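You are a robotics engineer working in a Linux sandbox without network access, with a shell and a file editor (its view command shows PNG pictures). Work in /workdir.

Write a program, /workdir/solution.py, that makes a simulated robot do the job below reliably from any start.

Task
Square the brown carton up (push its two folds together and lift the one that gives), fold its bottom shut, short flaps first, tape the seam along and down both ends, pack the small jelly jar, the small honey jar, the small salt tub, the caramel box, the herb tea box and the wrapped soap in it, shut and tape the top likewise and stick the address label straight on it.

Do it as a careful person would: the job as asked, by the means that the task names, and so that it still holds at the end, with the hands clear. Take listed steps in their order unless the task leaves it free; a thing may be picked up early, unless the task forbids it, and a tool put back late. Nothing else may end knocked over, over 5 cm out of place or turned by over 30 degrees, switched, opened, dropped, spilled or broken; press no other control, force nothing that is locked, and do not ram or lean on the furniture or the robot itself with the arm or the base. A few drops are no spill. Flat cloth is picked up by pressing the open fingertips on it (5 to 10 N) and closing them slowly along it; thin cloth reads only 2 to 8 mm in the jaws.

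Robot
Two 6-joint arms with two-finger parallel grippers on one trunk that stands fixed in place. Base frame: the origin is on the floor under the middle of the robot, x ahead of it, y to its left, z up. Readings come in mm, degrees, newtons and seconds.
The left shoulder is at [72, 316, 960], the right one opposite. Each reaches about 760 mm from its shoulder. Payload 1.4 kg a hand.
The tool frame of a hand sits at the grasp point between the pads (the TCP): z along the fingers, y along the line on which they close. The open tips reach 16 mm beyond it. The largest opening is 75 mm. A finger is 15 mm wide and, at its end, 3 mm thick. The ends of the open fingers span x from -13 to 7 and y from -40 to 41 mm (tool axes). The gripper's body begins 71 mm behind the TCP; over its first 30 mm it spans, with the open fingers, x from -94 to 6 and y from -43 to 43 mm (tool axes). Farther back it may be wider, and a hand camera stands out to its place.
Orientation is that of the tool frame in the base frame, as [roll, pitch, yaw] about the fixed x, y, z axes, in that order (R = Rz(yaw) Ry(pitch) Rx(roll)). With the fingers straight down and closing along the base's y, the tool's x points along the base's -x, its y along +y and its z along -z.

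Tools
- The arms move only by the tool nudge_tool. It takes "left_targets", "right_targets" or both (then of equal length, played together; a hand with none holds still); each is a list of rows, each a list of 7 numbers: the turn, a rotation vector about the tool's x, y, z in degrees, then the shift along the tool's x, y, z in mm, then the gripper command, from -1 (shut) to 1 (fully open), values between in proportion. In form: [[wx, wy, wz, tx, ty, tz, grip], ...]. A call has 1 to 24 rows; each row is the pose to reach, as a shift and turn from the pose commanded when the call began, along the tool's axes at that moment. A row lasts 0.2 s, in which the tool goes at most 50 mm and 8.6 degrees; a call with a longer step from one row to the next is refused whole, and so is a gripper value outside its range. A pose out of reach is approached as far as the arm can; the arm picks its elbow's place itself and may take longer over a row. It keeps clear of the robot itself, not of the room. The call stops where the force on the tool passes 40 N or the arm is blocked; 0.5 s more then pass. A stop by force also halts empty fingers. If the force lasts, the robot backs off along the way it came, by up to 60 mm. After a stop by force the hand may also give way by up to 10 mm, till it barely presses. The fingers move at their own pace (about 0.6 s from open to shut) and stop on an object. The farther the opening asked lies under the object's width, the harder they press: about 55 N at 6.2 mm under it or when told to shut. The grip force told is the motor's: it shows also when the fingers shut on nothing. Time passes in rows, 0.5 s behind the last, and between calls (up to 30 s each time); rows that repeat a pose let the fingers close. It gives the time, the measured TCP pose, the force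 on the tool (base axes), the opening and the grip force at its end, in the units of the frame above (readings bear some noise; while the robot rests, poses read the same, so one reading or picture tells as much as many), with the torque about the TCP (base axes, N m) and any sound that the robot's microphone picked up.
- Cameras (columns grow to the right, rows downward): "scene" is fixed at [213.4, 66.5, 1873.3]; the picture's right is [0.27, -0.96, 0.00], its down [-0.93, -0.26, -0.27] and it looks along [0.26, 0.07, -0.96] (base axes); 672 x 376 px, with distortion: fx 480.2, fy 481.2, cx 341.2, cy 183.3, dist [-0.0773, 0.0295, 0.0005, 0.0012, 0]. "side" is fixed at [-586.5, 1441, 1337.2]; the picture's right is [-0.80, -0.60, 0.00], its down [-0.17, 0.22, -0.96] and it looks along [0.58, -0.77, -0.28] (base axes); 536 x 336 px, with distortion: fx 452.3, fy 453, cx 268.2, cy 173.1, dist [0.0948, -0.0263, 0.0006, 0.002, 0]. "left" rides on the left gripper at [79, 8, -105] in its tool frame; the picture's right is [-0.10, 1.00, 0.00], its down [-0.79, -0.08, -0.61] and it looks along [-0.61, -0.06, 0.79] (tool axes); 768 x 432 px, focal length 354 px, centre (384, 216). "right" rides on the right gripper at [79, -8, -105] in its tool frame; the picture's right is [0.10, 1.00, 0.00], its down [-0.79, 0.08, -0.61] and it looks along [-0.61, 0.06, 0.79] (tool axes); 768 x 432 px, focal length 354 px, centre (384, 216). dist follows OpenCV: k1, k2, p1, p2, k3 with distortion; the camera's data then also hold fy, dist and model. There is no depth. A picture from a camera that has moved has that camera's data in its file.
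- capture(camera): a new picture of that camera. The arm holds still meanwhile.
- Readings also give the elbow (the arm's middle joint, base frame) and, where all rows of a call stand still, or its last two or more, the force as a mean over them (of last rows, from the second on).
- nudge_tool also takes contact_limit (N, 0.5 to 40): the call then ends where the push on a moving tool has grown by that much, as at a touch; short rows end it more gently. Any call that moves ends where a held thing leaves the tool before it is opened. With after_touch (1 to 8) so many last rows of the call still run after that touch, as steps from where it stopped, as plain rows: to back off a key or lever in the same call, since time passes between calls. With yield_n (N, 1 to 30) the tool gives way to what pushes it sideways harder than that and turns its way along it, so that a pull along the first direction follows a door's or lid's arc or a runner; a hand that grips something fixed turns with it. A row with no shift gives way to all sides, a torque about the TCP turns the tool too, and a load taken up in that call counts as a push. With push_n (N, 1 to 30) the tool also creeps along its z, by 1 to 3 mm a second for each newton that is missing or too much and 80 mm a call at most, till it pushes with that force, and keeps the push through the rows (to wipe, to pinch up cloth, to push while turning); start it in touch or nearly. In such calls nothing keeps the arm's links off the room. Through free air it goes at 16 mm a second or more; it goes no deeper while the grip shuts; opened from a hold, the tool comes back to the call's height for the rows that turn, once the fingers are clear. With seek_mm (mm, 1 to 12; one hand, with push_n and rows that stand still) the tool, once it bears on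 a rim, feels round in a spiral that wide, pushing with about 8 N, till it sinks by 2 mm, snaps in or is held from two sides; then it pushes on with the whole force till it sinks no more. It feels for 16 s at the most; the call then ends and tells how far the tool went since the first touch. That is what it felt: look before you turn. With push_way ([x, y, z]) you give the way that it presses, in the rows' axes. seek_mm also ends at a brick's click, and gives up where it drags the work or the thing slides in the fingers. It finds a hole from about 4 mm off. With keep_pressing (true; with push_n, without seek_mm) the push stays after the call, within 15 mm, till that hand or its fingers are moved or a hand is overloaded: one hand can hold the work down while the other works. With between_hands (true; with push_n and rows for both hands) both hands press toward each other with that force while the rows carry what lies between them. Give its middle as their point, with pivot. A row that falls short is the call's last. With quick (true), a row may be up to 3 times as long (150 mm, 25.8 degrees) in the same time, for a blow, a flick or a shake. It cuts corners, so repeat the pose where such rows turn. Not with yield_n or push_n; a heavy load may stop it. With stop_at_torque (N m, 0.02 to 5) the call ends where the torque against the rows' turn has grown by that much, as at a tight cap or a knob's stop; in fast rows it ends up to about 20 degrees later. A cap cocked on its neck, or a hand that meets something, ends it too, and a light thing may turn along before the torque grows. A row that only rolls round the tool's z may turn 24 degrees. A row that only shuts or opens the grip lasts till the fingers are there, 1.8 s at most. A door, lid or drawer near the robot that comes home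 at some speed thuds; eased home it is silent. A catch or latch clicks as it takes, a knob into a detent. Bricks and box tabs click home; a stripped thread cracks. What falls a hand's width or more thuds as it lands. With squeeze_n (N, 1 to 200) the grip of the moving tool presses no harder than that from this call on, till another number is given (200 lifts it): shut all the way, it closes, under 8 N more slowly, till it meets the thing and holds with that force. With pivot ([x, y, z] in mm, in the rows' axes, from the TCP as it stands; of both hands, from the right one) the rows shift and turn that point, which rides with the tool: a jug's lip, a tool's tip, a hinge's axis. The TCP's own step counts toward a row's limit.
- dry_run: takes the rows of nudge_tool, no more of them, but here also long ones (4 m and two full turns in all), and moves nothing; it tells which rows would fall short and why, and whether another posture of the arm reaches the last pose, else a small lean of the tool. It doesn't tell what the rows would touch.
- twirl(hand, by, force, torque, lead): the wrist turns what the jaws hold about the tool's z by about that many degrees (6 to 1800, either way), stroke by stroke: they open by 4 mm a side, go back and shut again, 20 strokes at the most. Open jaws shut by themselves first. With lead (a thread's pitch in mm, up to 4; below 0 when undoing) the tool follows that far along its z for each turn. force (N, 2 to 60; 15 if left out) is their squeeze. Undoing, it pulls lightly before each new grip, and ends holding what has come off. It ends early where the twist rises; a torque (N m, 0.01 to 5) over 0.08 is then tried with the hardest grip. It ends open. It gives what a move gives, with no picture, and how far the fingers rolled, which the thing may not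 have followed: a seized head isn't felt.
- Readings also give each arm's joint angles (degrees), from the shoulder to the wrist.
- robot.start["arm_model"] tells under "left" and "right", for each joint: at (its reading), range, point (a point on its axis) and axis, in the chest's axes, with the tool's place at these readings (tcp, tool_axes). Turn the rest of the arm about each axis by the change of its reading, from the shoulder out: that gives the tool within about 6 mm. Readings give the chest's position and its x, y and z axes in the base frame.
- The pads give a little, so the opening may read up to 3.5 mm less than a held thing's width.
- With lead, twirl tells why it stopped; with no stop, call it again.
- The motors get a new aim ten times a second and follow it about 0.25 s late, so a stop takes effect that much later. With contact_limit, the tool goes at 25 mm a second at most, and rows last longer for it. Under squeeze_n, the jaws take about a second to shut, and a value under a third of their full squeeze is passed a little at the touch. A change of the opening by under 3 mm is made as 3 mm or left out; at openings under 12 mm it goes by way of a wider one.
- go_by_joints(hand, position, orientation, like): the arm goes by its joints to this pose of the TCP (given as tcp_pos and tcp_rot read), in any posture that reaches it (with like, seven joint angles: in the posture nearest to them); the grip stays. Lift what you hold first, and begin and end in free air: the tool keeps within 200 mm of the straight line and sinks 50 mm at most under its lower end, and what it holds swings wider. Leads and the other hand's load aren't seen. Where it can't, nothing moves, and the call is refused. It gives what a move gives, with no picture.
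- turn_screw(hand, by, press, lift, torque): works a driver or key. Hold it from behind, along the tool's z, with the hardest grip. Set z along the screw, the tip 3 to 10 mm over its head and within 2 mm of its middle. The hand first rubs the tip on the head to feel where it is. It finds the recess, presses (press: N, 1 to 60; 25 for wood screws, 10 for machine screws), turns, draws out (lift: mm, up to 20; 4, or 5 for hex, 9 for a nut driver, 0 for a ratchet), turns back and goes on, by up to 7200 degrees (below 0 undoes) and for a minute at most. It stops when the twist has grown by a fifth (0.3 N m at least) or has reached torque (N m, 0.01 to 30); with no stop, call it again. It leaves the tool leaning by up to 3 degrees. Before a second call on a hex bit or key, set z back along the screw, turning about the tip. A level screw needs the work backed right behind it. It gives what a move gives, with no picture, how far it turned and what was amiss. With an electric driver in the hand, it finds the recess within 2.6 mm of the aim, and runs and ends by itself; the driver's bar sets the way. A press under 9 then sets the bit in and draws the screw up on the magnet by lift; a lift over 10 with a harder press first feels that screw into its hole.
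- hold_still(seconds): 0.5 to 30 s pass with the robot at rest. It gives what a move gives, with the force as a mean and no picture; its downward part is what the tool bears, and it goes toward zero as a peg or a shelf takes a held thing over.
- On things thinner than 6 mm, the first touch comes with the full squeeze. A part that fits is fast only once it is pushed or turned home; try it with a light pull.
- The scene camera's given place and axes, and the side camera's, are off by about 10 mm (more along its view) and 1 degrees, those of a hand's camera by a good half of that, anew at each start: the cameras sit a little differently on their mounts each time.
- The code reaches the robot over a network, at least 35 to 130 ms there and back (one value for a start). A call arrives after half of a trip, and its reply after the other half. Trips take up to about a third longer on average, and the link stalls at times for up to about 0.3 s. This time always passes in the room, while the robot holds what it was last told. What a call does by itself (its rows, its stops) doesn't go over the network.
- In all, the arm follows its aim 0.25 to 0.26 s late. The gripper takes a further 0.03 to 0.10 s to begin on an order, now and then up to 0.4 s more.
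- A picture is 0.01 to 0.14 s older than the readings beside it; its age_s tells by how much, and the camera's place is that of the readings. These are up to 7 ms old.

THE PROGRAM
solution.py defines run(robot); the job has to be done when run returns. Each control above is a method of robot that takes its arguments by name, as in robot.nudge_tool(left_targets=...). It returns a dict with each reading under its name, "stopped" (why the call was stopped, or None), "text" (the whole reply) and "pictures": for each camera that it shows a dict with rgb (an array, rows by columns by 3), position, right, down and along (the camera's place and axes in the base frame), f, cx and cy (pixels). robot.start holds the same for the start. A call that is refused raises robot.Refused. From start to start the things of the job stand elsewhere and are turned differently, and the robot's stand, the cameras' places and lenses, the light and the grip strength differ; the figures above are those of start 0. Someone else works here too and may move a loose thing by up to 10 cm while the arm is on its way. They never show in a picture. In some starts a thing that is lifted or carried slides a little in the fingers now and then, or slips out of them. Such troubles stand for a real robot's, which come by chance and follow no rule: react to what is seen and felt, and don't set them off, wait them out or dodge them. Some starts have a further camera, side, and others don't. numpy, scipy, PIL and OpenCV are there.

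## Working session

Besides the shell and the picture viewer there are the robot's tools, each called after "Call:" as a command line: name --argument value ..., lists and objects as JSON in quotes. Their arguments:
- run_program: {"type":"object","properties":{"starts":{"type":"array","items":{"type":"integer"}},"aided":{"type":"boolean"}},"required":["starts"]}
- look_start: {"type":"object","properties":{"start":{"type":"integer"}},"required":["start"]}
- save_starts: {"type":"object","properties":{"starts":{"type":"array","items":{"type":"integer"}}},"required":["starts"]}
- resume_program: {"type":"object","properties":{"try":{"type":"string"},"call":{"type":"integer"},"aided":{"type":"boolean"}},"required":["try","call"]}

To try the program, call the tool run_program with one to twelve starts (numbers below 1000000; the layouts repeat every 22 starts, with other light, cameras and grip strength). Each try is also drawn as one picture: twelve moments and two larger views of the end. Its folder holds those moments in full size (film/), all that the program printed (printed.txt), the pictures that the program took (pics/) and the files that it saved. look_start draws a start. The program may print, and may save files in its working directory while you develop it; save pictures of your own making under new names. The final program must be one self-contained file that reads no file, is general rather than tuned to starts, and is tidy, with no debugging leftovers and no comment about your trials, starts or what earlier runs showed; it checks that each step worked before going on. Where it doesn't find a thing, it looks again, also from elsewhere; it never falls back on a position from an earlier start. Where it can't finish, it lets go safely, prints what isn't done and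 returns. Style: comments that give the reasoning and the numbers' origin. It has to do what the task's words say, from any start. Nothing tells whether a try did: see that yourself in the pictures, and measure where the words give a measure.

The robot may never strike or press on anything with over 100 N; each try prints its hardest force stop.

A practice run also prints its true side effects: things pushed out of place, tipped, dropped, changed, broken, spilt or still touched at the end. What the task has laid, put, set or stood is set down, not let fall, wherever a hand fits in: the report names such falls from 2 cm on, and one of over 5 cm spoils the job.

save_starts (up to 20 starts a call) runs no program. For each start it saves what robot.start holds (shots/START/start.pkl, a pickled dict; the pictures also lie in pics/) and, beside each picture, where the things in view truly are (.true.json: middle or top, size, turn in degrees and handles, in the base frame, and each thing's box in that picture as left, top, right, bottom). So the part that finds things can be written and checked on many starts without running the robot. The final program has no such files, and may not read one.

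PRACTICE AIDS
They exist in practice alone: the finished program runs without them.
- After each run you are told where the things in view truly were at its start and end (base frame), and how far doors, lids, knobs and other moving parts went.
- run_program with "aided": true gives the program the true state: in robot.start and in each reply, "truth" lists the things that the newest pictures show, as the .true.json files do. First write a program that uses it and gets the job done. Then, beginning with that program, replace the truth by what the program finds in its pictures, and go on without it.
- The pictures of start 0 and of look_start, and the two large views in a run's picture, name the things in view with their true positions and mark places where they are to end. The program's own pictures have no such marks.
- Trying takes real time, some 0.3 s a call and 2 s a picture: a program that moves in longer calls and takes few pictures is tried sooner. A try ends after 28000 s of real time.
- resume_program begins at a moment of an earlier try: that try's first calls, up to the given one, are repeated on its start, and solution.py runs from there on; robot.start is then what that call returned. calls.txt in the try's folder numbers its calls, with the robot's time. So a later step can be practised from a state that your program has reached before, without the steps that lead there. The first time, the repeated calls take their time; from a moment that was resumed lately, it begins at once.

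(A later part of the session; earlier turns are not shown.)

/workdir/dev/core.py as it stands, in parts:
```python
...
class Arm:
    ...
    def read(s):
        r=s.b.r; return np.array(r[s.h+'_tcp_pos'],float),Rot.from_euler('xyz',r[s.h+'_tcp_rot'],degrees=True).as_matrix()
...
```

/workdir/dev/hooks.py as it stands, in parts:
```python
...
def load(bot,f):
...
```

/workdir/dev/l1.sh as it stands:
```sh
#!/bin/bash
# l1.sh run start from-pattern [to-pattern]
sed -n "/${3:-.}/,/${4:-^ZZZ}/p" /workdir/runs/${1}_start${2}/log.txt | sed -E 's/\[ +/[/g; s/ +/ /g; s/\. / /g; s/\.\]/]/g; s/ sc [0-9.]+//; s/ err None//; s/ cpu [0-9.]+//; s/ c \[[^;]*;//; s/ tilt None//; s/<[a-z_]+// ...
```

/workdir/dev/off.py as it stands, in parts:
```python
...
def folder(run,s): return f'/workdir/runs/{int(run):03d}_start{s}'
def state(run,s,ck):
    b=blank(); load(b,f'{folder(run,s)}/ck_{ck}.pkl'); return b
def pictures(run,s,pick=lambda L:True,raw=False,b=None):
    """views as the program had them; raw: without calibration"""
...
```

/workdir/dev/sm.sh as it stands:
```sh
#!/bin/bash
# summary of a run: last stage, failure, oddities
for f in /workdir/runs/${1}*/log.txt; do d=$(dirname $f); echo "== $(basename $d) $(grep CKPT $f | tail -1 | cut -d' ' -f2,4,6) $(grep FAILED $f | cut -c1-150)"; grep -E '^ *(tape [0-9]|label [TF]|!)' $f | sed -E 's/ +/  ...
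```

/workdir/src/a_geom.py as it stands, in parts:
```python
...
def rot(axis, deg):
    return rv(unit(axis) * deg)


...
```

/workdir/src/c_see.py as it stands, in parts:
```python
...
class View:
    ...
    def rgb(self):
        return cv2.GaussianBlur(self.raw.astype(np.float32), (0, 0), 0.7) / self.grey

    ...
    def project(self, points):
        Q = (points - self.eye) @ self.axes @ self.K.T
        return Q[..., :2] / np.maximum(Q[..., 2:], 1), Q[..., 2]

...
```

View /workdir/runs/107_start39/film.png

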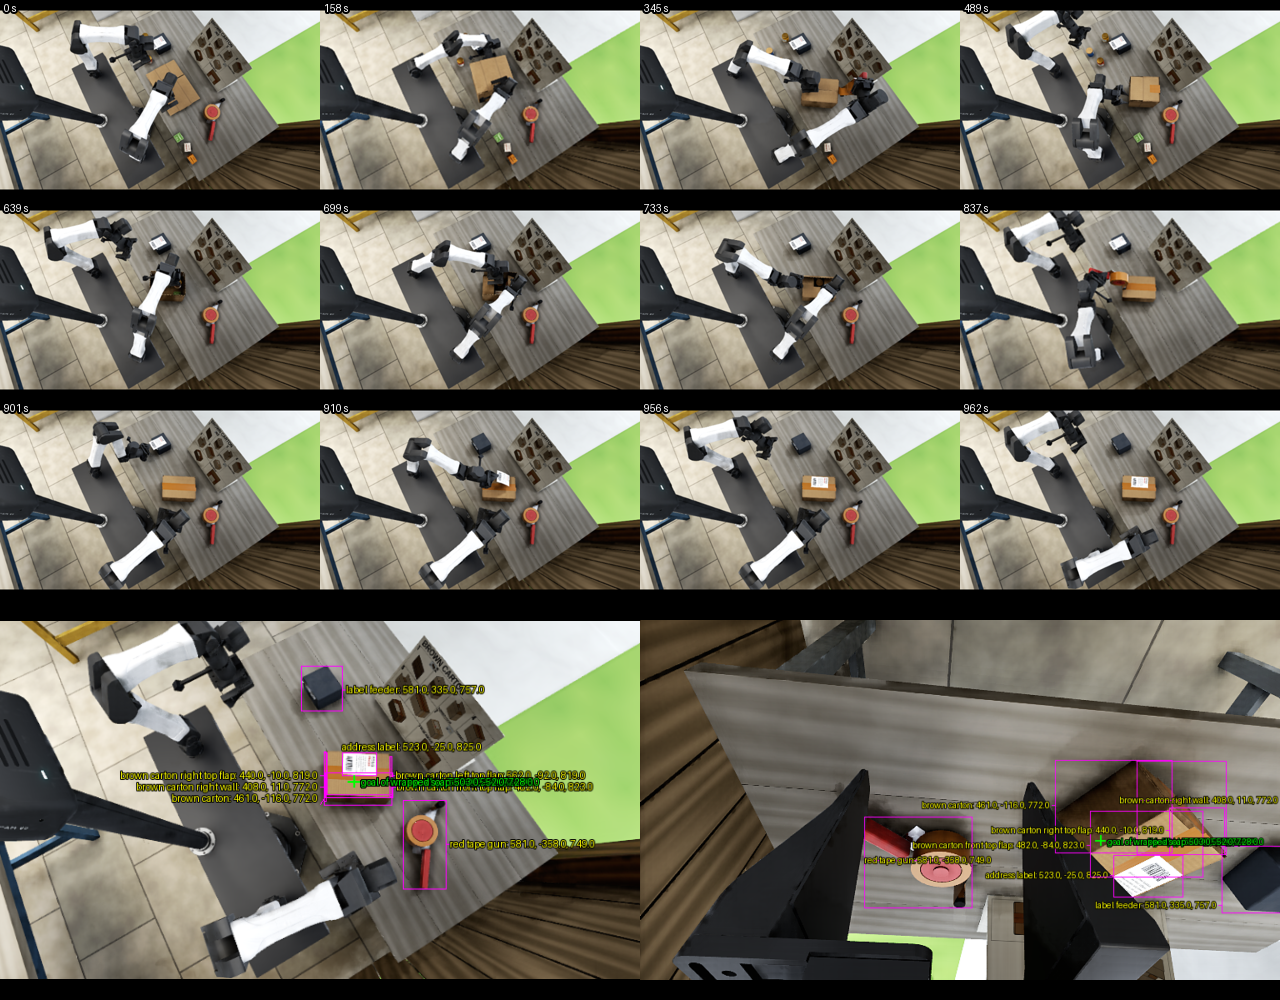

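```bash
cd /workdir; cp -r src /workdir/src_107; dev/sm.sh 107 9; grep -h "standing\|label [TF]" runs/107*/log.txt | tr -s ' ' | tr '\n' ';'
```

```text
== 107_start23 end 745 1025 
 ! 306 heard: snap
 tape 21 22 22 23 24 23 23 24 23 24 24 -100
 ! 536 stopped in row 8 (left hand): the held thing left the tool; the commanded pose is now the mea
 ! 537 stopped in row 1 (left hand): the held thing left the tool; the commanded pose is now the mea
 ! 601 heard: snap, rip
 ! 604 heard: snap, rip
 ! 656 heard: snap, rip
 ! 657 heard: snap
 tape 21 22 24 23 24 23 23 22 22 20 24 25
== 107_start26 seal 225 288 FAILED seal the tape does not cover the seam and its ends
 ! taping: the tape did not take
 tape 1 1 0 1 2 0 2 1 1 1 0 0
 ! 418 stopped in row 4 (right hand): the held thing left the tool; the commanded pose is now the me
 ! taping: the tape did not take
 tape 2 0 0 0 1 4 2 1 0 1 0 0
 ! taping: the tape did not take
 tape 1 1 1 2 3 4 0 1 1 0 0 0
== 107_start31 seal 255 344 FAILED seal the tape gun could not be picked up
 ! 227 right hand : row 1 (row 1: the arm would meet the other arm; short by 9.0 mm and 2.0 degrees)
== 107_start35 end 761 1016 
 ! 330 heard: snap
 tape 21 22 22 22 22 22 22 21 19 20 24 27
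 ! 550 stopped in row 8 (left hand): the held thing left the tool; the commanded pose is now the mea
 ! 615 heard: snap, rip
 ! 618 heard: snap, rip
 ! 672 heard: rip, snap, rip
 ! 673 heard: snap
 tape 21 20 21 19 18 18 18 17 18 21 23 25
 label True 1.0 [12.4 25.6 -1.5]
== 107_start36 long2 598 859 FAILED long2 the right hand cannot reach [523. -21. 855.]
 ! 228 stopped in row 8 (left hand): the held thing left the tool; the commanded pose is now the mea
 ! 351 heard: snap
 tape 22 22 22 20 21 21 21 21 21 20 20 21
 ! 610 stopped in row 1 (left hand): the arm was blocked; the commanded pose is now the measured one
 ! 611 stopped in row 4 (left hand): the arm was blocked; the commanded pose is now the measured one
== 107_start37 seal 253 326 FAILED seal the tape does not cover the seam and its ends
 ! taping: the tape did not take
 tape 0 2 1 1 4 4 1 1 1 1 0 0
 ! taping: the tape did not take
 tape 0 3 2 1 9 4 6 2 1 0 0 0
 ! taping: the tape did not take
 tape 1 1 1 5 4 4 7 1 1 1 0 0
== 107_start38 long 196 273 FAILED long the right hand cannot reach [516. -71. 939.]
== 107_start39 end 729 962 
 ! 312 heard: snap
 tape 21 22 22 22 20 21 21 20 20 21 23 -100
 ! 594 heard: snap, rip
 ! 596 heard: snap, rip
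 ! 597 heard: snap, rip
 ! 653 heard: snap, rip
 ! 654 heard: snap
 tape 21 22 21 19 18 17 16 15 13 12 23 25
 label True 1.0 [15. 24.7 -1.3]
== 107_start40 end 742 1006 
 ! 307 heard: snap
 tape 22 22 21 21 21 21 21 20 18 16 22 27
 ! 606 heard: rip, snap, rip
 ! 607 heard: snap, rip
 ! 609 heard: snap, rip
 ! 662 heard: rip, snap, rip
 ! 663 heard: snap
 tape 21 21 21 21 20 20 19 18 18 17 25 24
 label True 1.0 [12.7 30.1 -1.1]
== 107_start41 turn 348 477 FAILED turn the left hand cannot reach [604. -26. 933.]
 ! 201 stopped in row 1 (left hand): the arm was blocked (arm near the other arm); the commanded pos
 ! 321 heard: snap
 tape 21 21 21 22 22 22 22 20 18 16 25 22
== 107_start42 end 745 1024 
 ! 308 heard: snap
 tape 22 23 23 23 23 23 22 21 21 22 26 -100
 ! 536 stopped in row 8 (left hand): the held thing left the tool; the commanded pose is now the mea
 ! 601 heard: snap, rip
 ! 604 heard: snap, rip
 ! 656 heard: snap, rip
 ! 657 heard: snap
 tape 23 22 22 21 21 20 19 18 17 16 24 26
 label True 1.0 [13.3 26.9 -0.8]
== 107_start43 end 864 1177 
 ! 435 heard: snap
 ! 439 right hand : row 1 (row 1: the arm would meet the other arm; short by 7.0 mm and 2.0 degrees)
 tape 21 20 21 22 22 23 23 24 25 24 25 24
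 ! 734 heard: snap, rip
 ! 736 heard: snap, rip
 ! 788 heard: rip, snap, rip
 ! 789 heard: snap
 tape 22 22 21 22 24 24 23 23 24 25 24 25
 label True 1.0 [15.8 29.8 -0.4]
 standing [ 6. -4. -59. -11.]; standing [-23. -3. -57. -4.]; label True 1.0 [19.1 27.8 0.7]; standing [-18. -12. -0. -11.]; standing [ 6. -2. -22. -13.]; standing [ -3. -11. -38. -11.]; standing [-23. -9. -38. 1.]; label True 1.0 [12.4 25.6 -1.5]; standing [ 7. -2. -22. -3.]; standing [-4. -9. -0. -4.]; standing [ -4. -5. -62. -5.]; standing [-27. 1. -64. 3.]; label True 1.0 [15. 24.7 -1.3]; standing [ -5. -2. -57. -7.]; standing [-27. -4. -61. 3.]; label True 1.0 [12.7 30.1 -1.1]; standing [-20. -3. -50. -3.]; standing [ -7. -9. -47. -17.]; standing [-31. -3. -41. -7.]; label True 1.0 [13.3 26.9 -0.8]; standing [ -5. -5. -43. -4.]; standing [-15. -5. -38. -4.]; label True 1.0 [15.8 29.8 -0.4];
```

```bash
cd /workdir; dev/l1.sh 107 39 "CKPT seal2" "CKPT label" | grep -v "r rip" | sed -E 's/ L \[.*//' | awk '$1=="r"&&($2<603||$2>645) || $1!="r"' | cut -c1-110 | sed -n 8,75p
```

```text
 saw carton [505 -58 -33 90 81 82 50 51] moved 5 sup 0.90/286 cin [503, -52, 728] yaw 147.0; lb=90 ft=52 lt=88
beside 52.13300807568878 86.73913011687887 [454.4 -25.5 827 ] [0.4 -0.3 -0.9]
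#584 go | l [453 -25 897] e[-2 1 0] f[0.8 -0.5 -0.9] g75
#585 hold_shut | l [447 -25 832] e[-7 1 5] f[3.3 -2.1 -26.2] g44
#587 go | r [598 -89 1025] e[0 3 -10] f[0.3 -0.5 0.9] g22
 r 588 [139 -2 -56] e [-5 -2 2] p [0 0 0]
 r 589 [139 0 -61] e [-1 0 -3] p [0 0 -0]
 r 590 [124 -1 -65] e [-9 -1 -7] p [-0 0 0]
 r 591 [121 0 -58] e [3 0 0] p [-0 -0 1]
 r 592 [121 1 -59] e [5 1 -1] p [-0 -0 1]
 r 593 [123 2 -53] e [2 2 5] p [-2 -0 1]
 ! 594 heard: snap, rip
 r 594 [125 2 -52] e [2 2 6] p [-4 -0 0]
 r 595 [125 1 -52] e [1 1 6] p [-8 -0 -0]
 ! 596 heard: snap, rip
 r 596 [124 -2 -55] e [-2 -2 -13] p [-8 -0 -1]
 ! 597 heard: snap, rip
 r 597 [123 -3 -51] e [-1 -3 -9] p [-8 -0 1]
 r 598 [123 0 -26] e [0 0 0] p [-8 -0 1]
 r 599 [122 1 -13] e [-0 1 -3] p [-8 -0 1]
 r 600 [118 1 -11] e [-5 1 -1] p [-0 -1 2]
 r 601 [132 -0 -6] e [-4 -0 4] p [0 0 0]
 roller [140 -0 -6] f [0 -0 -1] gun ('true', [138.0, 4.0, -4.0], 92) [503, -52, 728] yaw 147.0; bb=90 bt=90 ft
#617 lift | l [452 -25 875] e[-2 1 -2] f[-1 0.8 2.6] g44
#618 go | l [243 329 973] e[-2 -1 -1] f[-0.4 -0 0.5] g44
 roller [-100 -5 12] f [-2 -2 3] gun ('true', [-100.0, 4.0, 14.0], 90) [503, -52, 728] yaw 147.0; bt=90 ft=90 
beside 45.12993736976809 46.5008901812629 [503.7 -45.4 827 ] [-0 -0.6 -0.8]
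#642 go | l [502 -46 864] e[-1 -1 2] f[-0.3 -0.3 0.2] g0
#643 brace | l [498 -48 832] e[-5 -2 5] f[0.6 -0.8 -19.8] g0
 r 646 [-125 3 -17] e [-2 3 -1] p [0 0 1]
 r 647 [-125 7 -15] e [-5 7 1] p [0 -0 1]
 r 648 [-125 2 -13] e [0 2 3] p [2 -1 1]
 r 649 [-126 3 -14] e [-1 3 2] p [5 -1 1]
 r 650 [-126 4 -13] e [0 4 3] p [9 -1 1]
 r 651 [-125 3 -27] e [0 3 4] p [9 -2 1]
 r 652 [-125 1 -43] e [1 1 3] p [9 -2 0]
 ! 653 heard: snap, rip
 r 653 [-125 1 -59] e [-0 1 2] p [9 -2 -0]
 ! 654 heard: snap
 r 654 [-125 -4 -64] e [-0 -4 -3] p [9 -2 -0]
 r 655 [-129 5 -54] e [-4 5 6] p [9 -1 -0]
 r 656 [-137 2 -56] e [-1 2 5] p [0 0 0]
 roller [-137 2 -56] f [-1 -1 1] gun ('true', [-140.0, 6.0, -57.0], 92) [503, -52, 728] yaw 147.0; bt=90 ft=90
 r 658 [-160 -2 -50] e [-2 -2 -2] p [0 0 0]
#659 lift | l [502 -46 875] e[-2 -1 -2] f[-0.7 0.8 0.9] g0
#660 go | l [244 329 975] e[-1 -1 0] f[-0.4 0.7 -1.1] g0
#662 go | r [564 -408 828] e[-2 -3 1] f[0.4 0.7 -0.1] g22
#663 lay_gun | r [566 -408 730] e[1 -4 1] f[1.1 0.6 -0.3] g22 CLEAR-6
#664 lay_gun | r [565 -408 727] e[-1 -3 0] f[0.7 0.5 -1.2] g22
#665 lay_gun | r [565 -407 727] e[-1 -2 0] f[0.5 0.3 -0.9] g75
#666 lay_gun | r [563 -406 810] e[-3 -2 -6] f[-0.7 -0.4 1.7] g75
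#667 go | l [304 232 986] e[-2 -1 -1] f[0.3 -0.3 -0.1] g75
#668 go | r [307 -233 988] e[0 0 1] f[-0 -0 -1.4] g75
 recognise upright [0.88] [506 -52 -33 90 90 90 90 90]
#672 go | r [628 -246 858] e[2 0 0] f[0 -0.2 1.1] g75
#674 go | r [310 -233 989] e[3 0 2] f[-0.3 0.1 -1.5] g75
 saw carton [506 -52 -33 90 90 90 90 90] moved 0 sup 0.89/428 cin [503, -52, 728] yaw 147.0; fb=90 bt=90 ft=90
 tape 21 22 21 19 18 17 16 15 13 12 23 25
CKPT label call 680 t 896
```

```bash
cd /workdir; ls v/ | head -50
```

```text
a.png
a1.png
a2.png
a3.png
a4.png
b.png
```

```bash
cd /workdir; for s in 23 35 40 42 43; do echo == $s; dev/l1.sh 107 $s "CKPT seal2" "CKPT label" | grep -A1 "snap" | grep -v "^--" | sed -E 's/ L \[.*//; s/ e \[.*p / p /' | tr '\n' ' '; echo; done; dev/l1.sh 107 39 "CKPT seal " "CKPT turn" | grep "^ r [0-9]\|snap\|rip" | sed -E 's/ L \[.*//; s/ e \[.*p / p /' | tr -d '\n' | sed 's/ r rip/ RIP/g'
```

```text
== 23
 ! 601 heard: snap, rip  r 601 [121 2 -51] p [-8 -0 -0]  ! 604 heard: snap, rip  r 604 [118 -1 -47] p [-8 -1 1]  ! 656 heard: snap, rip  r 656 [-125 -0 -58] p [9 -1 -0]  ! 657 heard: snap  r 657 [-124 -3 -60] p [9 -1 -0] 
== 35
 ! 615 heard: snap, rip  r 615 [125 3 -52] p [-8 -0 -1]  ! 618 heard: snap, rip  r 618 [122 -3 -48] p [-8 -1 1]  ! 672 heard: rip, snap, rip  r 672 [-127 -0 -55] p [9 -1 0]  ! 673 heard: snap  r 673 [-125 -3 -57] p [9 -1 -0] 
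== 40
 ! 606 heard: rip, snap, rip  r 606 [124 1 -51] p [-4 -0 1]  ! 607 heard: snap, rip  r 607 [125 2 -52] p [-8 -0 -0]  ! 609 heard: snap, rip  r 609 [124 -3 -31] p [-8 -1 0]  ! 662 heard: rip, snap, rip  r 662 [-129 -1 -53] p [9 -1 -0]  ! 663 heard: snap  r 663 [-128 -3 -53] p [9 -1 -0] 
== 42
 ! 601 heard: snap, rip  r 601 [122 2 -52] p [-8 -0 -0]  ! 604 heard: snap, rip  r 604 [119 -1 -28] p [-8 -1 2]  ! 656 heard: snap, rip  r 656 [-125 -0 -59] p [9 -1 -0]  ! 657 heard: snap  r 657 [-125 -3 -62] p [9 -1 -0] 
== 43
 ! 734 heard: snap, rip  r 734 [125 -4 -55] p [-8 -1 -1]  ! 736 heard: snap, rip  r 736 [125 -3 -49] p [-8 -1 1]  ! 788 heard: rip, snap, rip  r 788 [-129 -0 -52] p [9 -1 0]  ! 789 heard: snap  r 789 [-128 -3 -55] p [9 -1 0] 
 r 248 [142 -2 -53] p [0 0 0] r 249 [137 -1 -64] p [0 0 -1] r 250 [121 1 -63] p [-0 0 0] r 251 [120 0 -58] p [-0 -0 1] r 252 [120 1 -59] p [-0 -0 1] r 253 [121 1 -53] p [-2 -0 1] RIP r 254 [124 1 -52] p [-4 -0 0] r 255 [124 -1 -55] p [-8 0 -0] r 256 [124 -3 -54] p [-8 0 -1] r 257 [124 -4 -50] p [-8 0 1] RIP r 258 [125 1 -24] p [-8 0 1] RIP r 259 [124 -1 -13] p [-8 0 1] r 260 [122 5 -5] p [-1 0 1] r 261 [131 0 -7] p [0 0 0] r 263 [111 -0 23] p [0 0 0] r 264 [91 1 25] p [0 -0 1] r 265 [90 -2 16] p [0 -0 -0] r 266 [93 2 10] p [0 -0 -0] r 267 [95 3 10] p [0 -0 -0] r 268 [94 1 11] p [0 -1 -2] RIP r 269 [95 1 13] p [-0 -1 -6] r 270 [97 -0 16] p [-0 -1 -11] r 271 [94 0 16] p [-0 -1 -11] r 272 [89 -1 17] p [-1 -1 -11] RIP r 273 [77 -0 16] p [-2 -1 -11] RIP r 274 [48 -1 17] p [-2 -1 -11] r 275 [32 -2 11] p [-2 -1 -1] r 276 [46 -1 20] p [0 0 0] r 279 [61 -1 24] p [0 -0 -0] r 280 [58 -2 16] p [0 0 -0] r 281 [60 1 9] p [0 0 -0] r 282 [63 5 10] p [0 0 -0] r 283 [59 -1 11] p [-0 -0 -2] RIP r 284 [58 -1 13] p [-0 -0 -6] r 285 [61 -1 17] p [-0 -0 -11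] r 286 [51 -1 16] p [-0 -0 -11] RIP r 287 [33 -1 17] p [-1 0 -11] r 288 [16 1 17] p [-1 0 -11] RIP r 289 [-1 1 18] p [-1 -0 -11] RIP r 290 [-20 3 18] p [-1 -0 -11] r 291 [-36 3 18] p [-1 -0 -11] RIP r 292 [-52 1 19] p [-1 -0 -11] RIP r 293 [-68 -2 19] p [-1 -0 -11] r 294 [-81 -3 18] p [-0 -0 -11] RIP r 295 [-97 -0 18] p [-0 -0 -11] r 296 [-103 -4 10] p [-0 -0 -0] r 297 [-100 -3 16] p [0 0 0] r 299 [-142 0 -15] p [0 0 0] r 302 [-142 -0 -15] p [0 0 -0] r 303 [-137 -0 -16] p [0 0 -0] r 304 [-134 2 -17] p [0 0 -0] r 305 [-134 4 -17] p [0 -0 0] r 306 [-134 0 -14] p [2 -1 1] RIP r 307 [-135 2 -14] p [5 -1 0] r 308 [-134 3 -12] p [9 -1 0] RIP r 309 [-134 3 -22] p [9 -1 0] r 310 [-134 0 -42] p [9 -1 -0] r 311 [-133 -1 -58] p [9 -1 -1] ! 312 heard: snap r 312 [-134 -1 -62] p [9 -1 -1] r 313 [-138 7 -52] p [9 -1 -1] r 314 [-137 7 -51] p [9 -1 -1] r 315 [-136 8 -50] p [9 -1 -2] r 316 [-149 3 -54] p [0 0 0] r 318 [-160 -1 -49] p [0 0 0]
```

```bash
cd /workdir; export OMP_NUM_THREADS=1; cat > /tmp/t3.py <<'E'
exec(open('/workdir/dev/off.py').read())
def rect(v,c,end,w=90,k=3):
    turn=rot(Z,c.x[2]); ys,zs=np.meshgrid(np.arange(-w,w,1/k),np.arange(8,-112,-1/k))
    P=c.top+(np.stack([0*ys+end*114,ys*end,zs],-1).reshape(-1,3))@turn.T
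    px,d=v.project(P); px=px.reshape(*ys.shape,2).astype(np.float32)
    im=cv2.remap(v.rgb.astype(np.float32),px[...,0],px[...,1],cv2.INTER_LINEAR); return np.clip((im/np.percentile(im,97))**.8*255,0,255).astype(np.uint8)[:,:,::-1]
rows=[]
for s in (39,40,43):
    b=state(107,s,'label'); c=b.carton; n=pickle.load(open(folder(107,s)+'/ck_label.key','rb'))[0]
    b,views,T=pictures(107,s,lambda L:n-9<L['n']<=n,b=b)
    rows.append(np.hstack([rect(views[0],c,1),rect(views[-2],c,-1),rect(views[-1],c,-1)]))
cv2.imwrite('/workdir/v/a.png',cv2.resize(np.vstack(rows),None,fx=.7,fy=.7,interpolation=cv2.INTER_AREA))
E
python3 /tmp/t3.py
```

```text
(no output)
```

View /workdir/v/a.png

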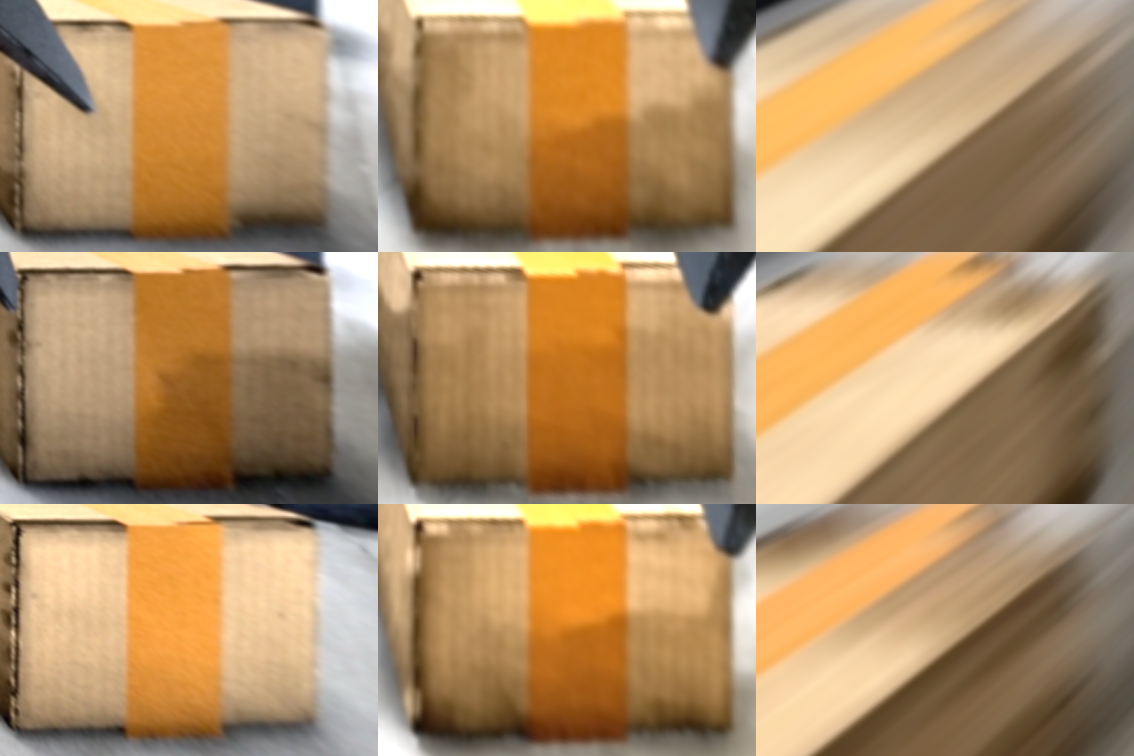

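```bash
cd /workdir; dev/l1.sh 107 26 "CKPT long" "CKPT seal" | cut -c1-150; dev/l1.sh 107 37 "CKPT long" "CKPT seal" | tail -32| cut -c1-150; echo OK39; dev/l1.sh 107 39 "CKPT long " "CKPT seal" | tail -27| cut -c1-150
```

```text
CKPT long call 186 t 253
#187 go | r [408 -144 992] e[1 -1 -3] f[0.3 -0 0.4] g0
 glance [439 -38 -37 88 86 90 48 4] moved 0 sup 0.44/80 cin [432, -51, 899] yaw -35.0; bb=43 lb=95 rb=93 lt=1 bw=93 lw=87
#190 sweep_right<> | r [412 -139 970] e[-1 -3 13] f[2.5 0.5 -7.3] g0
#191 sweep_right<> | r [421 -126 970] e[2 1 13] f[4.3 2.1 -11.2] g0 | l [422 47 915] e[1 -10 7] f[-2.6 -0.2 -2.3] g5
#192 sweep_right<> | r [439 -100 948] e[16 19 -8] f[2.2 1.7 -8.1] g0 | l [418 39 912] e[-4 -16 5] f[-2 -3.1 -3.3] g5
#193 sweep_right<> | r [422 -114 937] e[4 5 -17] f[-0.6 0.7 -1.7] g0 | l [423 47 912] e[1 -10 4] f[-3.3 1.5 -1.1] g5
#194 sweep_right<> | r [430 -103 942] e[-6 -2 -5] f[0.1 1.1 0.6] g0 | l [425 57 907] e[2 -2 -1] f[-5.8 5.2 2.8] g4
#195 sweep_right<> | r [439 -90 938] e[-12 -9 -1] f[1.7 2.2 -1 ] g0 | l [426 61 905] e[4 3 -3] f[-5 3.1 1.5] g4
#196 sweep_right<> | r [445 -80 928] e[-13 -11 1] f[3.5 2.9 -3.8] g0 | l [425 63 904] e[3 4 -4] f[-5.4 1.4 1.1] g4
#197 sweep_right<> | r [447 -75 916] e[-14 -12 2] f[5.4 3.3 -7.2] g0 | l [426 63 905] e[3 5 -3] f[-6.7 0.9 1.3] g4
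#198 sweep_right<> | r [448 -73 903] e[-15 -12 1] f[6.8 3.3 -11.7] g0 | l [425 64 904] e[2 5 -3] f[-7.5 0.1 1.3] g4
#199 sweep_right<> | r [447 -75 902] e[-15 -14 3] f[8.3 3.6 -16.6] g0 | l [424 65 904] e[1 6 -4] f[-8.6 -0.4 1.5] g5
 TRUE cin [439, -35, 892] yaw -31.0; bb=34 fb=90 lb=91 rb=90 bw=92 lw=88 rw=88
#201 fold_long | r [442 -81 903] e[-5 -6 1] f[0.9 1.6 -10.5] g0
#202 fold_long | l [419 58 900] e[0 0 -2] f[-0.8 0.3 1 ] g4
#203 draw_off | l [422 63 905] e[3 4 2] f[0.5 -0.9 -2 ] g25
#204 draw_off | l [417 64 905] e[5 5 -3] f[-4.6 -0.6 3.1] g25
#205 draw_off | l [398 62 911] e[-1 1 -6] f[-2.5 0.4 2.5] g25
#206 draw_off | l [382 62 927] e[-1 -2 -2] f[-1.3 0.6 1.4] g25
#207 draw_off | l [362 66 944] e[-2 -1 0] f[-0.9 0.5 1.2] g25
 glance [442 -23 -35 88 86 90 30 92] moved 0 sup 0.12/24 cin [423, -39, 891] yaw -24.0; bb=22 fb=90 lb=90 rb=90 bw=92 lw=88 rw=88
#210 go | l [435 53 985] e[-3 -2 -2] f[1.5 -0.8 -1 ] g0
#211 bend_long | l [442 58 960] e[2 -1 3] f[2.8 -1.4 -3.2] g0
#212 bend_long | l [423 43 942] e[-8 -3 -9] f[1.6 -0.9 -2.2] g0
#213 bend_long | l [418 38 936] e[-5 1 -6] f[0.7 -2.5 -3.5] g0
#214 bend_long | l [419 36 933] e[1 7 -1] f[1.2 -3.1 -4.7] g0
#215 bend_long | l [422 34 928] e[7 10 5] f[1.4 -4.3 -6.5] g0
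#216 bend_long | l [425 30 924] e[12 9 12] f[2.4 -6.3 -9.6] g0
#217 bend_long | l [431 23 922] e[19 4 22] f[2.8 -8 -13 ] g0
#218 bend_long | l [435 34 914] e[23 15 14] f[-2.1 -3.4 -13.3] g0
 TRUE cin [421, -48, 891] yaw -24.0; bb=38 fb=90 lb=90 rb=90 bw=93 lw=87 rw=87
#220 lift | l [411 21 987] e[0 3 -2] f[-1.9 0.9 2.3] g0 | r [447 -77 988] e[0 -2 -5] f[-1.8 -1.1 3.3] g0
#221 go | l [305 232 987] e[-2 -1 0] f[-0.5 0.1 1 ] g75
#222 go | r [306 -233 988] e[-1 0 1] f[-0 0.4 -0.1] g75
 recognise on flaps [0.86] [414 -39 -15 90 89 87 31 58]
 standing [-18 -12 -0 -11]
CKPT seal call 225 t 288
#221 sweep_right<> | r [468 -114 937] e[11 12 -17] f[0.9 0.7 -2.4] g0 | l [461 27 922] e[2 -24 14] f[-5.2 2.9 -2.7] g5
#222 sweep_right<> | r [468 -111 940] e[-1 0 -8] f[0.4 0.5 -0.6] g0 | l [467 43 920] e[6 -11 12] f[-6.4 5.5 -0.4] g4
#223 sweep_right<> | r [478 -95 937] e[-11 -10 -2] f[1.4 1.4 -1.7] g0 | l [468 50 918] e[8 -4 10] f[-4 3.1 -1.4] g4
#224 sweep_right<> | r [485 -83 926] e[-14 -12 0] f[3 2.3 -4.4] g0 | l [467 51 917] e[7 -3 8] f[-3.7 0.9 -1.8] g4
#225 sweep_right<> | r [488 -77 914] e[-13 -12 1] f[5.3 2.8 -8.2] g0 | l [467 51 916] e[6 -2 7] f[-5.1 0.4 -1.6] g4
#226 sweep_right<> | r [488 -75 904] e[-13 -12 1] f[6.8 3.1 -11.3] g0 | l [466 51 915] e[6 -3 7] f[-6.4 0.3 -1.3] g4
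#227 sweep_right<> | r [488 -80 903] e[-13 -16 4] f[7.7 3.5 -15.4] g0 | l [465 48 913] e[5 -5 5] f[-8.6 1.5 -0.3] g5
 TRUE cin [496, -47, 897] yaw -27.0; bb=28 fb=90 lb=93 rb=90 bw=91 lw=89 rw=89
#229 fold_long | r [481 -89 902] e[-6 -9 -1] f[1.3 1.9 -10.6] g0
#230 fold_long | l [460 41 911] e[-1 1 -1] f[-0.8 -0.4 1.2] g4
#231 draw_off | l [463 45 913] e[2 4 1] f[-0.4 -1.3 0.1] g25
#232 draw_off | l [459 44 919] e[7 3 0] f[-5.1 0.1 2.6] g25
#233 draw_off | l [442 43 926] e[1 -1 0] f[-2.5 0.7 0.9] g25
#234 draw_off | l [424 47 935] e[-1 1 -3] f[-3 0.9 2 ] g25
#235 draw_off | l [405 50 953] e[1 0 1] f[-2.5 0.7 1.7] g25
 glance [481 -28 -34 87 86 90 30 92] moved 0 sup 0.09/17 cin [486, -53, 896] yaw -23.0; bb=18 fb=90 lb=90 rb=90 bw=92 lw=88 rw=88
#238 go | l [475 49 985] e[-2 0 -2] f[1.1 -0.6 -0.8] g0
#239 bend_long | l [479 51 957] e[0 -2 0] f[2.1 -1 -2.1] g0
#240 bend_long | l [462 37 943] e[-8 -3 -8] f[1.3 -1 -1.8] g0
#241 bend_long | l [457 31 936] e[-6 1 -6] f[1.4 -3.1 -3.8] g0
#242 bend_long | l [460 31 930] e[1 8 -4] f[1.5 -3.8 -4.4] g0
#243 bend_long | l [463 31 926] e[8 13 2] f[1.7 -5.5 -5.6] g0
#244 bend_long | l [468 29 922] e[15 15 10] f[0.4 -7.1 -6.6] g0
#245 bend_long | l [461 22 906] e[9 10 7] f[0.8 -9 -8.9] g0
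#246 bend_long | l [421 49 846] e[-29 36 -51] f[-2.3 -0.3 -3.2] g0
 TRUE cin [481, -60, 889] yaw -15.0; bb=25 fb=90 lb=90 rb=90 bw=92 lw=88
#248 lift | l [454 15 988] e[3 4 -1] f[-2.3 0.9 2.4] g0 | r [488 -83 996] e[0 -3 3] f[-0.2 0.4 0.1] g0
#249 go | l [306 233 989] e[-1 0 2] f[0.2 -0.3 -1.2] g75
#250 go | r [307 -234 986] e[1 -1 -1] f[-0.7 0 0.6] g74
 recognise on flaps [0.71] [484 -53 -14 87 90 86 35 58]
 standing [-4 -9 -0 -4]
CKPT seal call 253 t 326
OK39
#195 sweep_right<> | r [475 -91 904] e[-11 -10 1] f[5.4 3.6 -10.8] g0 | l [450 39 905] e[1 10 -3] f[-5.2 -2.2 -0.5] g6
#196 sweep_right<> | r [475 -92 904] e[-11 -10 5] f[6.6 3.8 -15.4] g0 CLEAR3 | l [450 39 905] e[1 10 -3] f[-6.5 -1.9 -0.1] g6 CLEAR5
 TRUE cin [485, -55, 892] yaw -26.0; bb=34 fb=90 lb=97 rb=90 bw=90 lw=90 rw=90
#198 fold_long | r [473 -99 904] e[-2 -7 0] f[0.3 1.4 -9.6] g0
#199 fold_long | l [446 36 903] e[-1 2 -1] f[-0.1 0.1 0.5] g6
#200 draw_off | l [448 38 906] e[2 5 2] f[0.4 -0.7 -1 ] g25
#201 draw_off | l [440 33 914] e[1 -1 4] f[0.3 -0.5 -0.9] g25
#202 draw_off | l [426 36 917] e[0 0 -1] f[-1.4 0.2 0.6] g25
#203 draw_off | l [410 36 929] e[0 -1 -1] f[-1.6 0.6 0.9] g25
#204 draw_off | l [390 39 945] e[0 -1 0] f[-1.5 0.6 0.7] g25
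 glance [465 -44 -34 89 86 90 30 92] moved 0 sup 0.18/35 cin [481, -58, 891] yaw -24.0; bb=22 fb=90 lb=90 rb=90 bw=92 lw=88 rw=88
#207 go | l [456 34 984] e[-2 0 -3] f[0.7 -0.4 -0.5] g0
#208 bend_long | l [463 37 959] e[2 -1 2] f[1.8 -0.9 -1.8] g0
#209 bend_long | l [447 25 945] e[-4 -1 -6] f[0.3 -1.1 -1.6] g0
#210 bend_long | l [444 18 941] e[-1 2 -2] f[-0.7 -3.3 -3.8] g0
#211 bend_long | l [442 12 938] e[2 4 4] f[1.3 -5.1 -7 ] g0
#212 bend_long | l [443 7 931] e[7 5 7] f[2.2 -5.8 -8.8] g0
#213 bend_long | l [442 -6 920] e[8 -5 7] f[0.4 -3.9 -8.8] g0
#214 bend_long | l [433 -14 910] e[0 -11 11] f[2 -2.2 -10.6] g0
#215 bend_long | l [436 -10 911] e[3 -7 11] f[2.6 -1.2 -13.9] g0
 TRUE cin [481, -58, 891] yaw -24.0; bb=90 fb=90 lb=90 rb=90 bw=92 lw=88 rw=88
#217 lift | l [432 -2 987] e[-1 1 -2] f[-1.9 1.3 2.2] g0 | r [475 -95 985] e[0 -3 -9] f[-1.2 -0.6 3.2] g0
#218 go | l [306 232 986] e[0 -1 -1] f[-0.7 0.3 1.2] g75
#219 go | r [306 -232 989] e[0 1 2] f[-0 0.1 -0.8] g74
 recognise on flaps [0.92] [488 -62 -24 87 85 84 53 58]
 standing [-4 -5 -62 -5]
CKPT seal call 222 t 286
```

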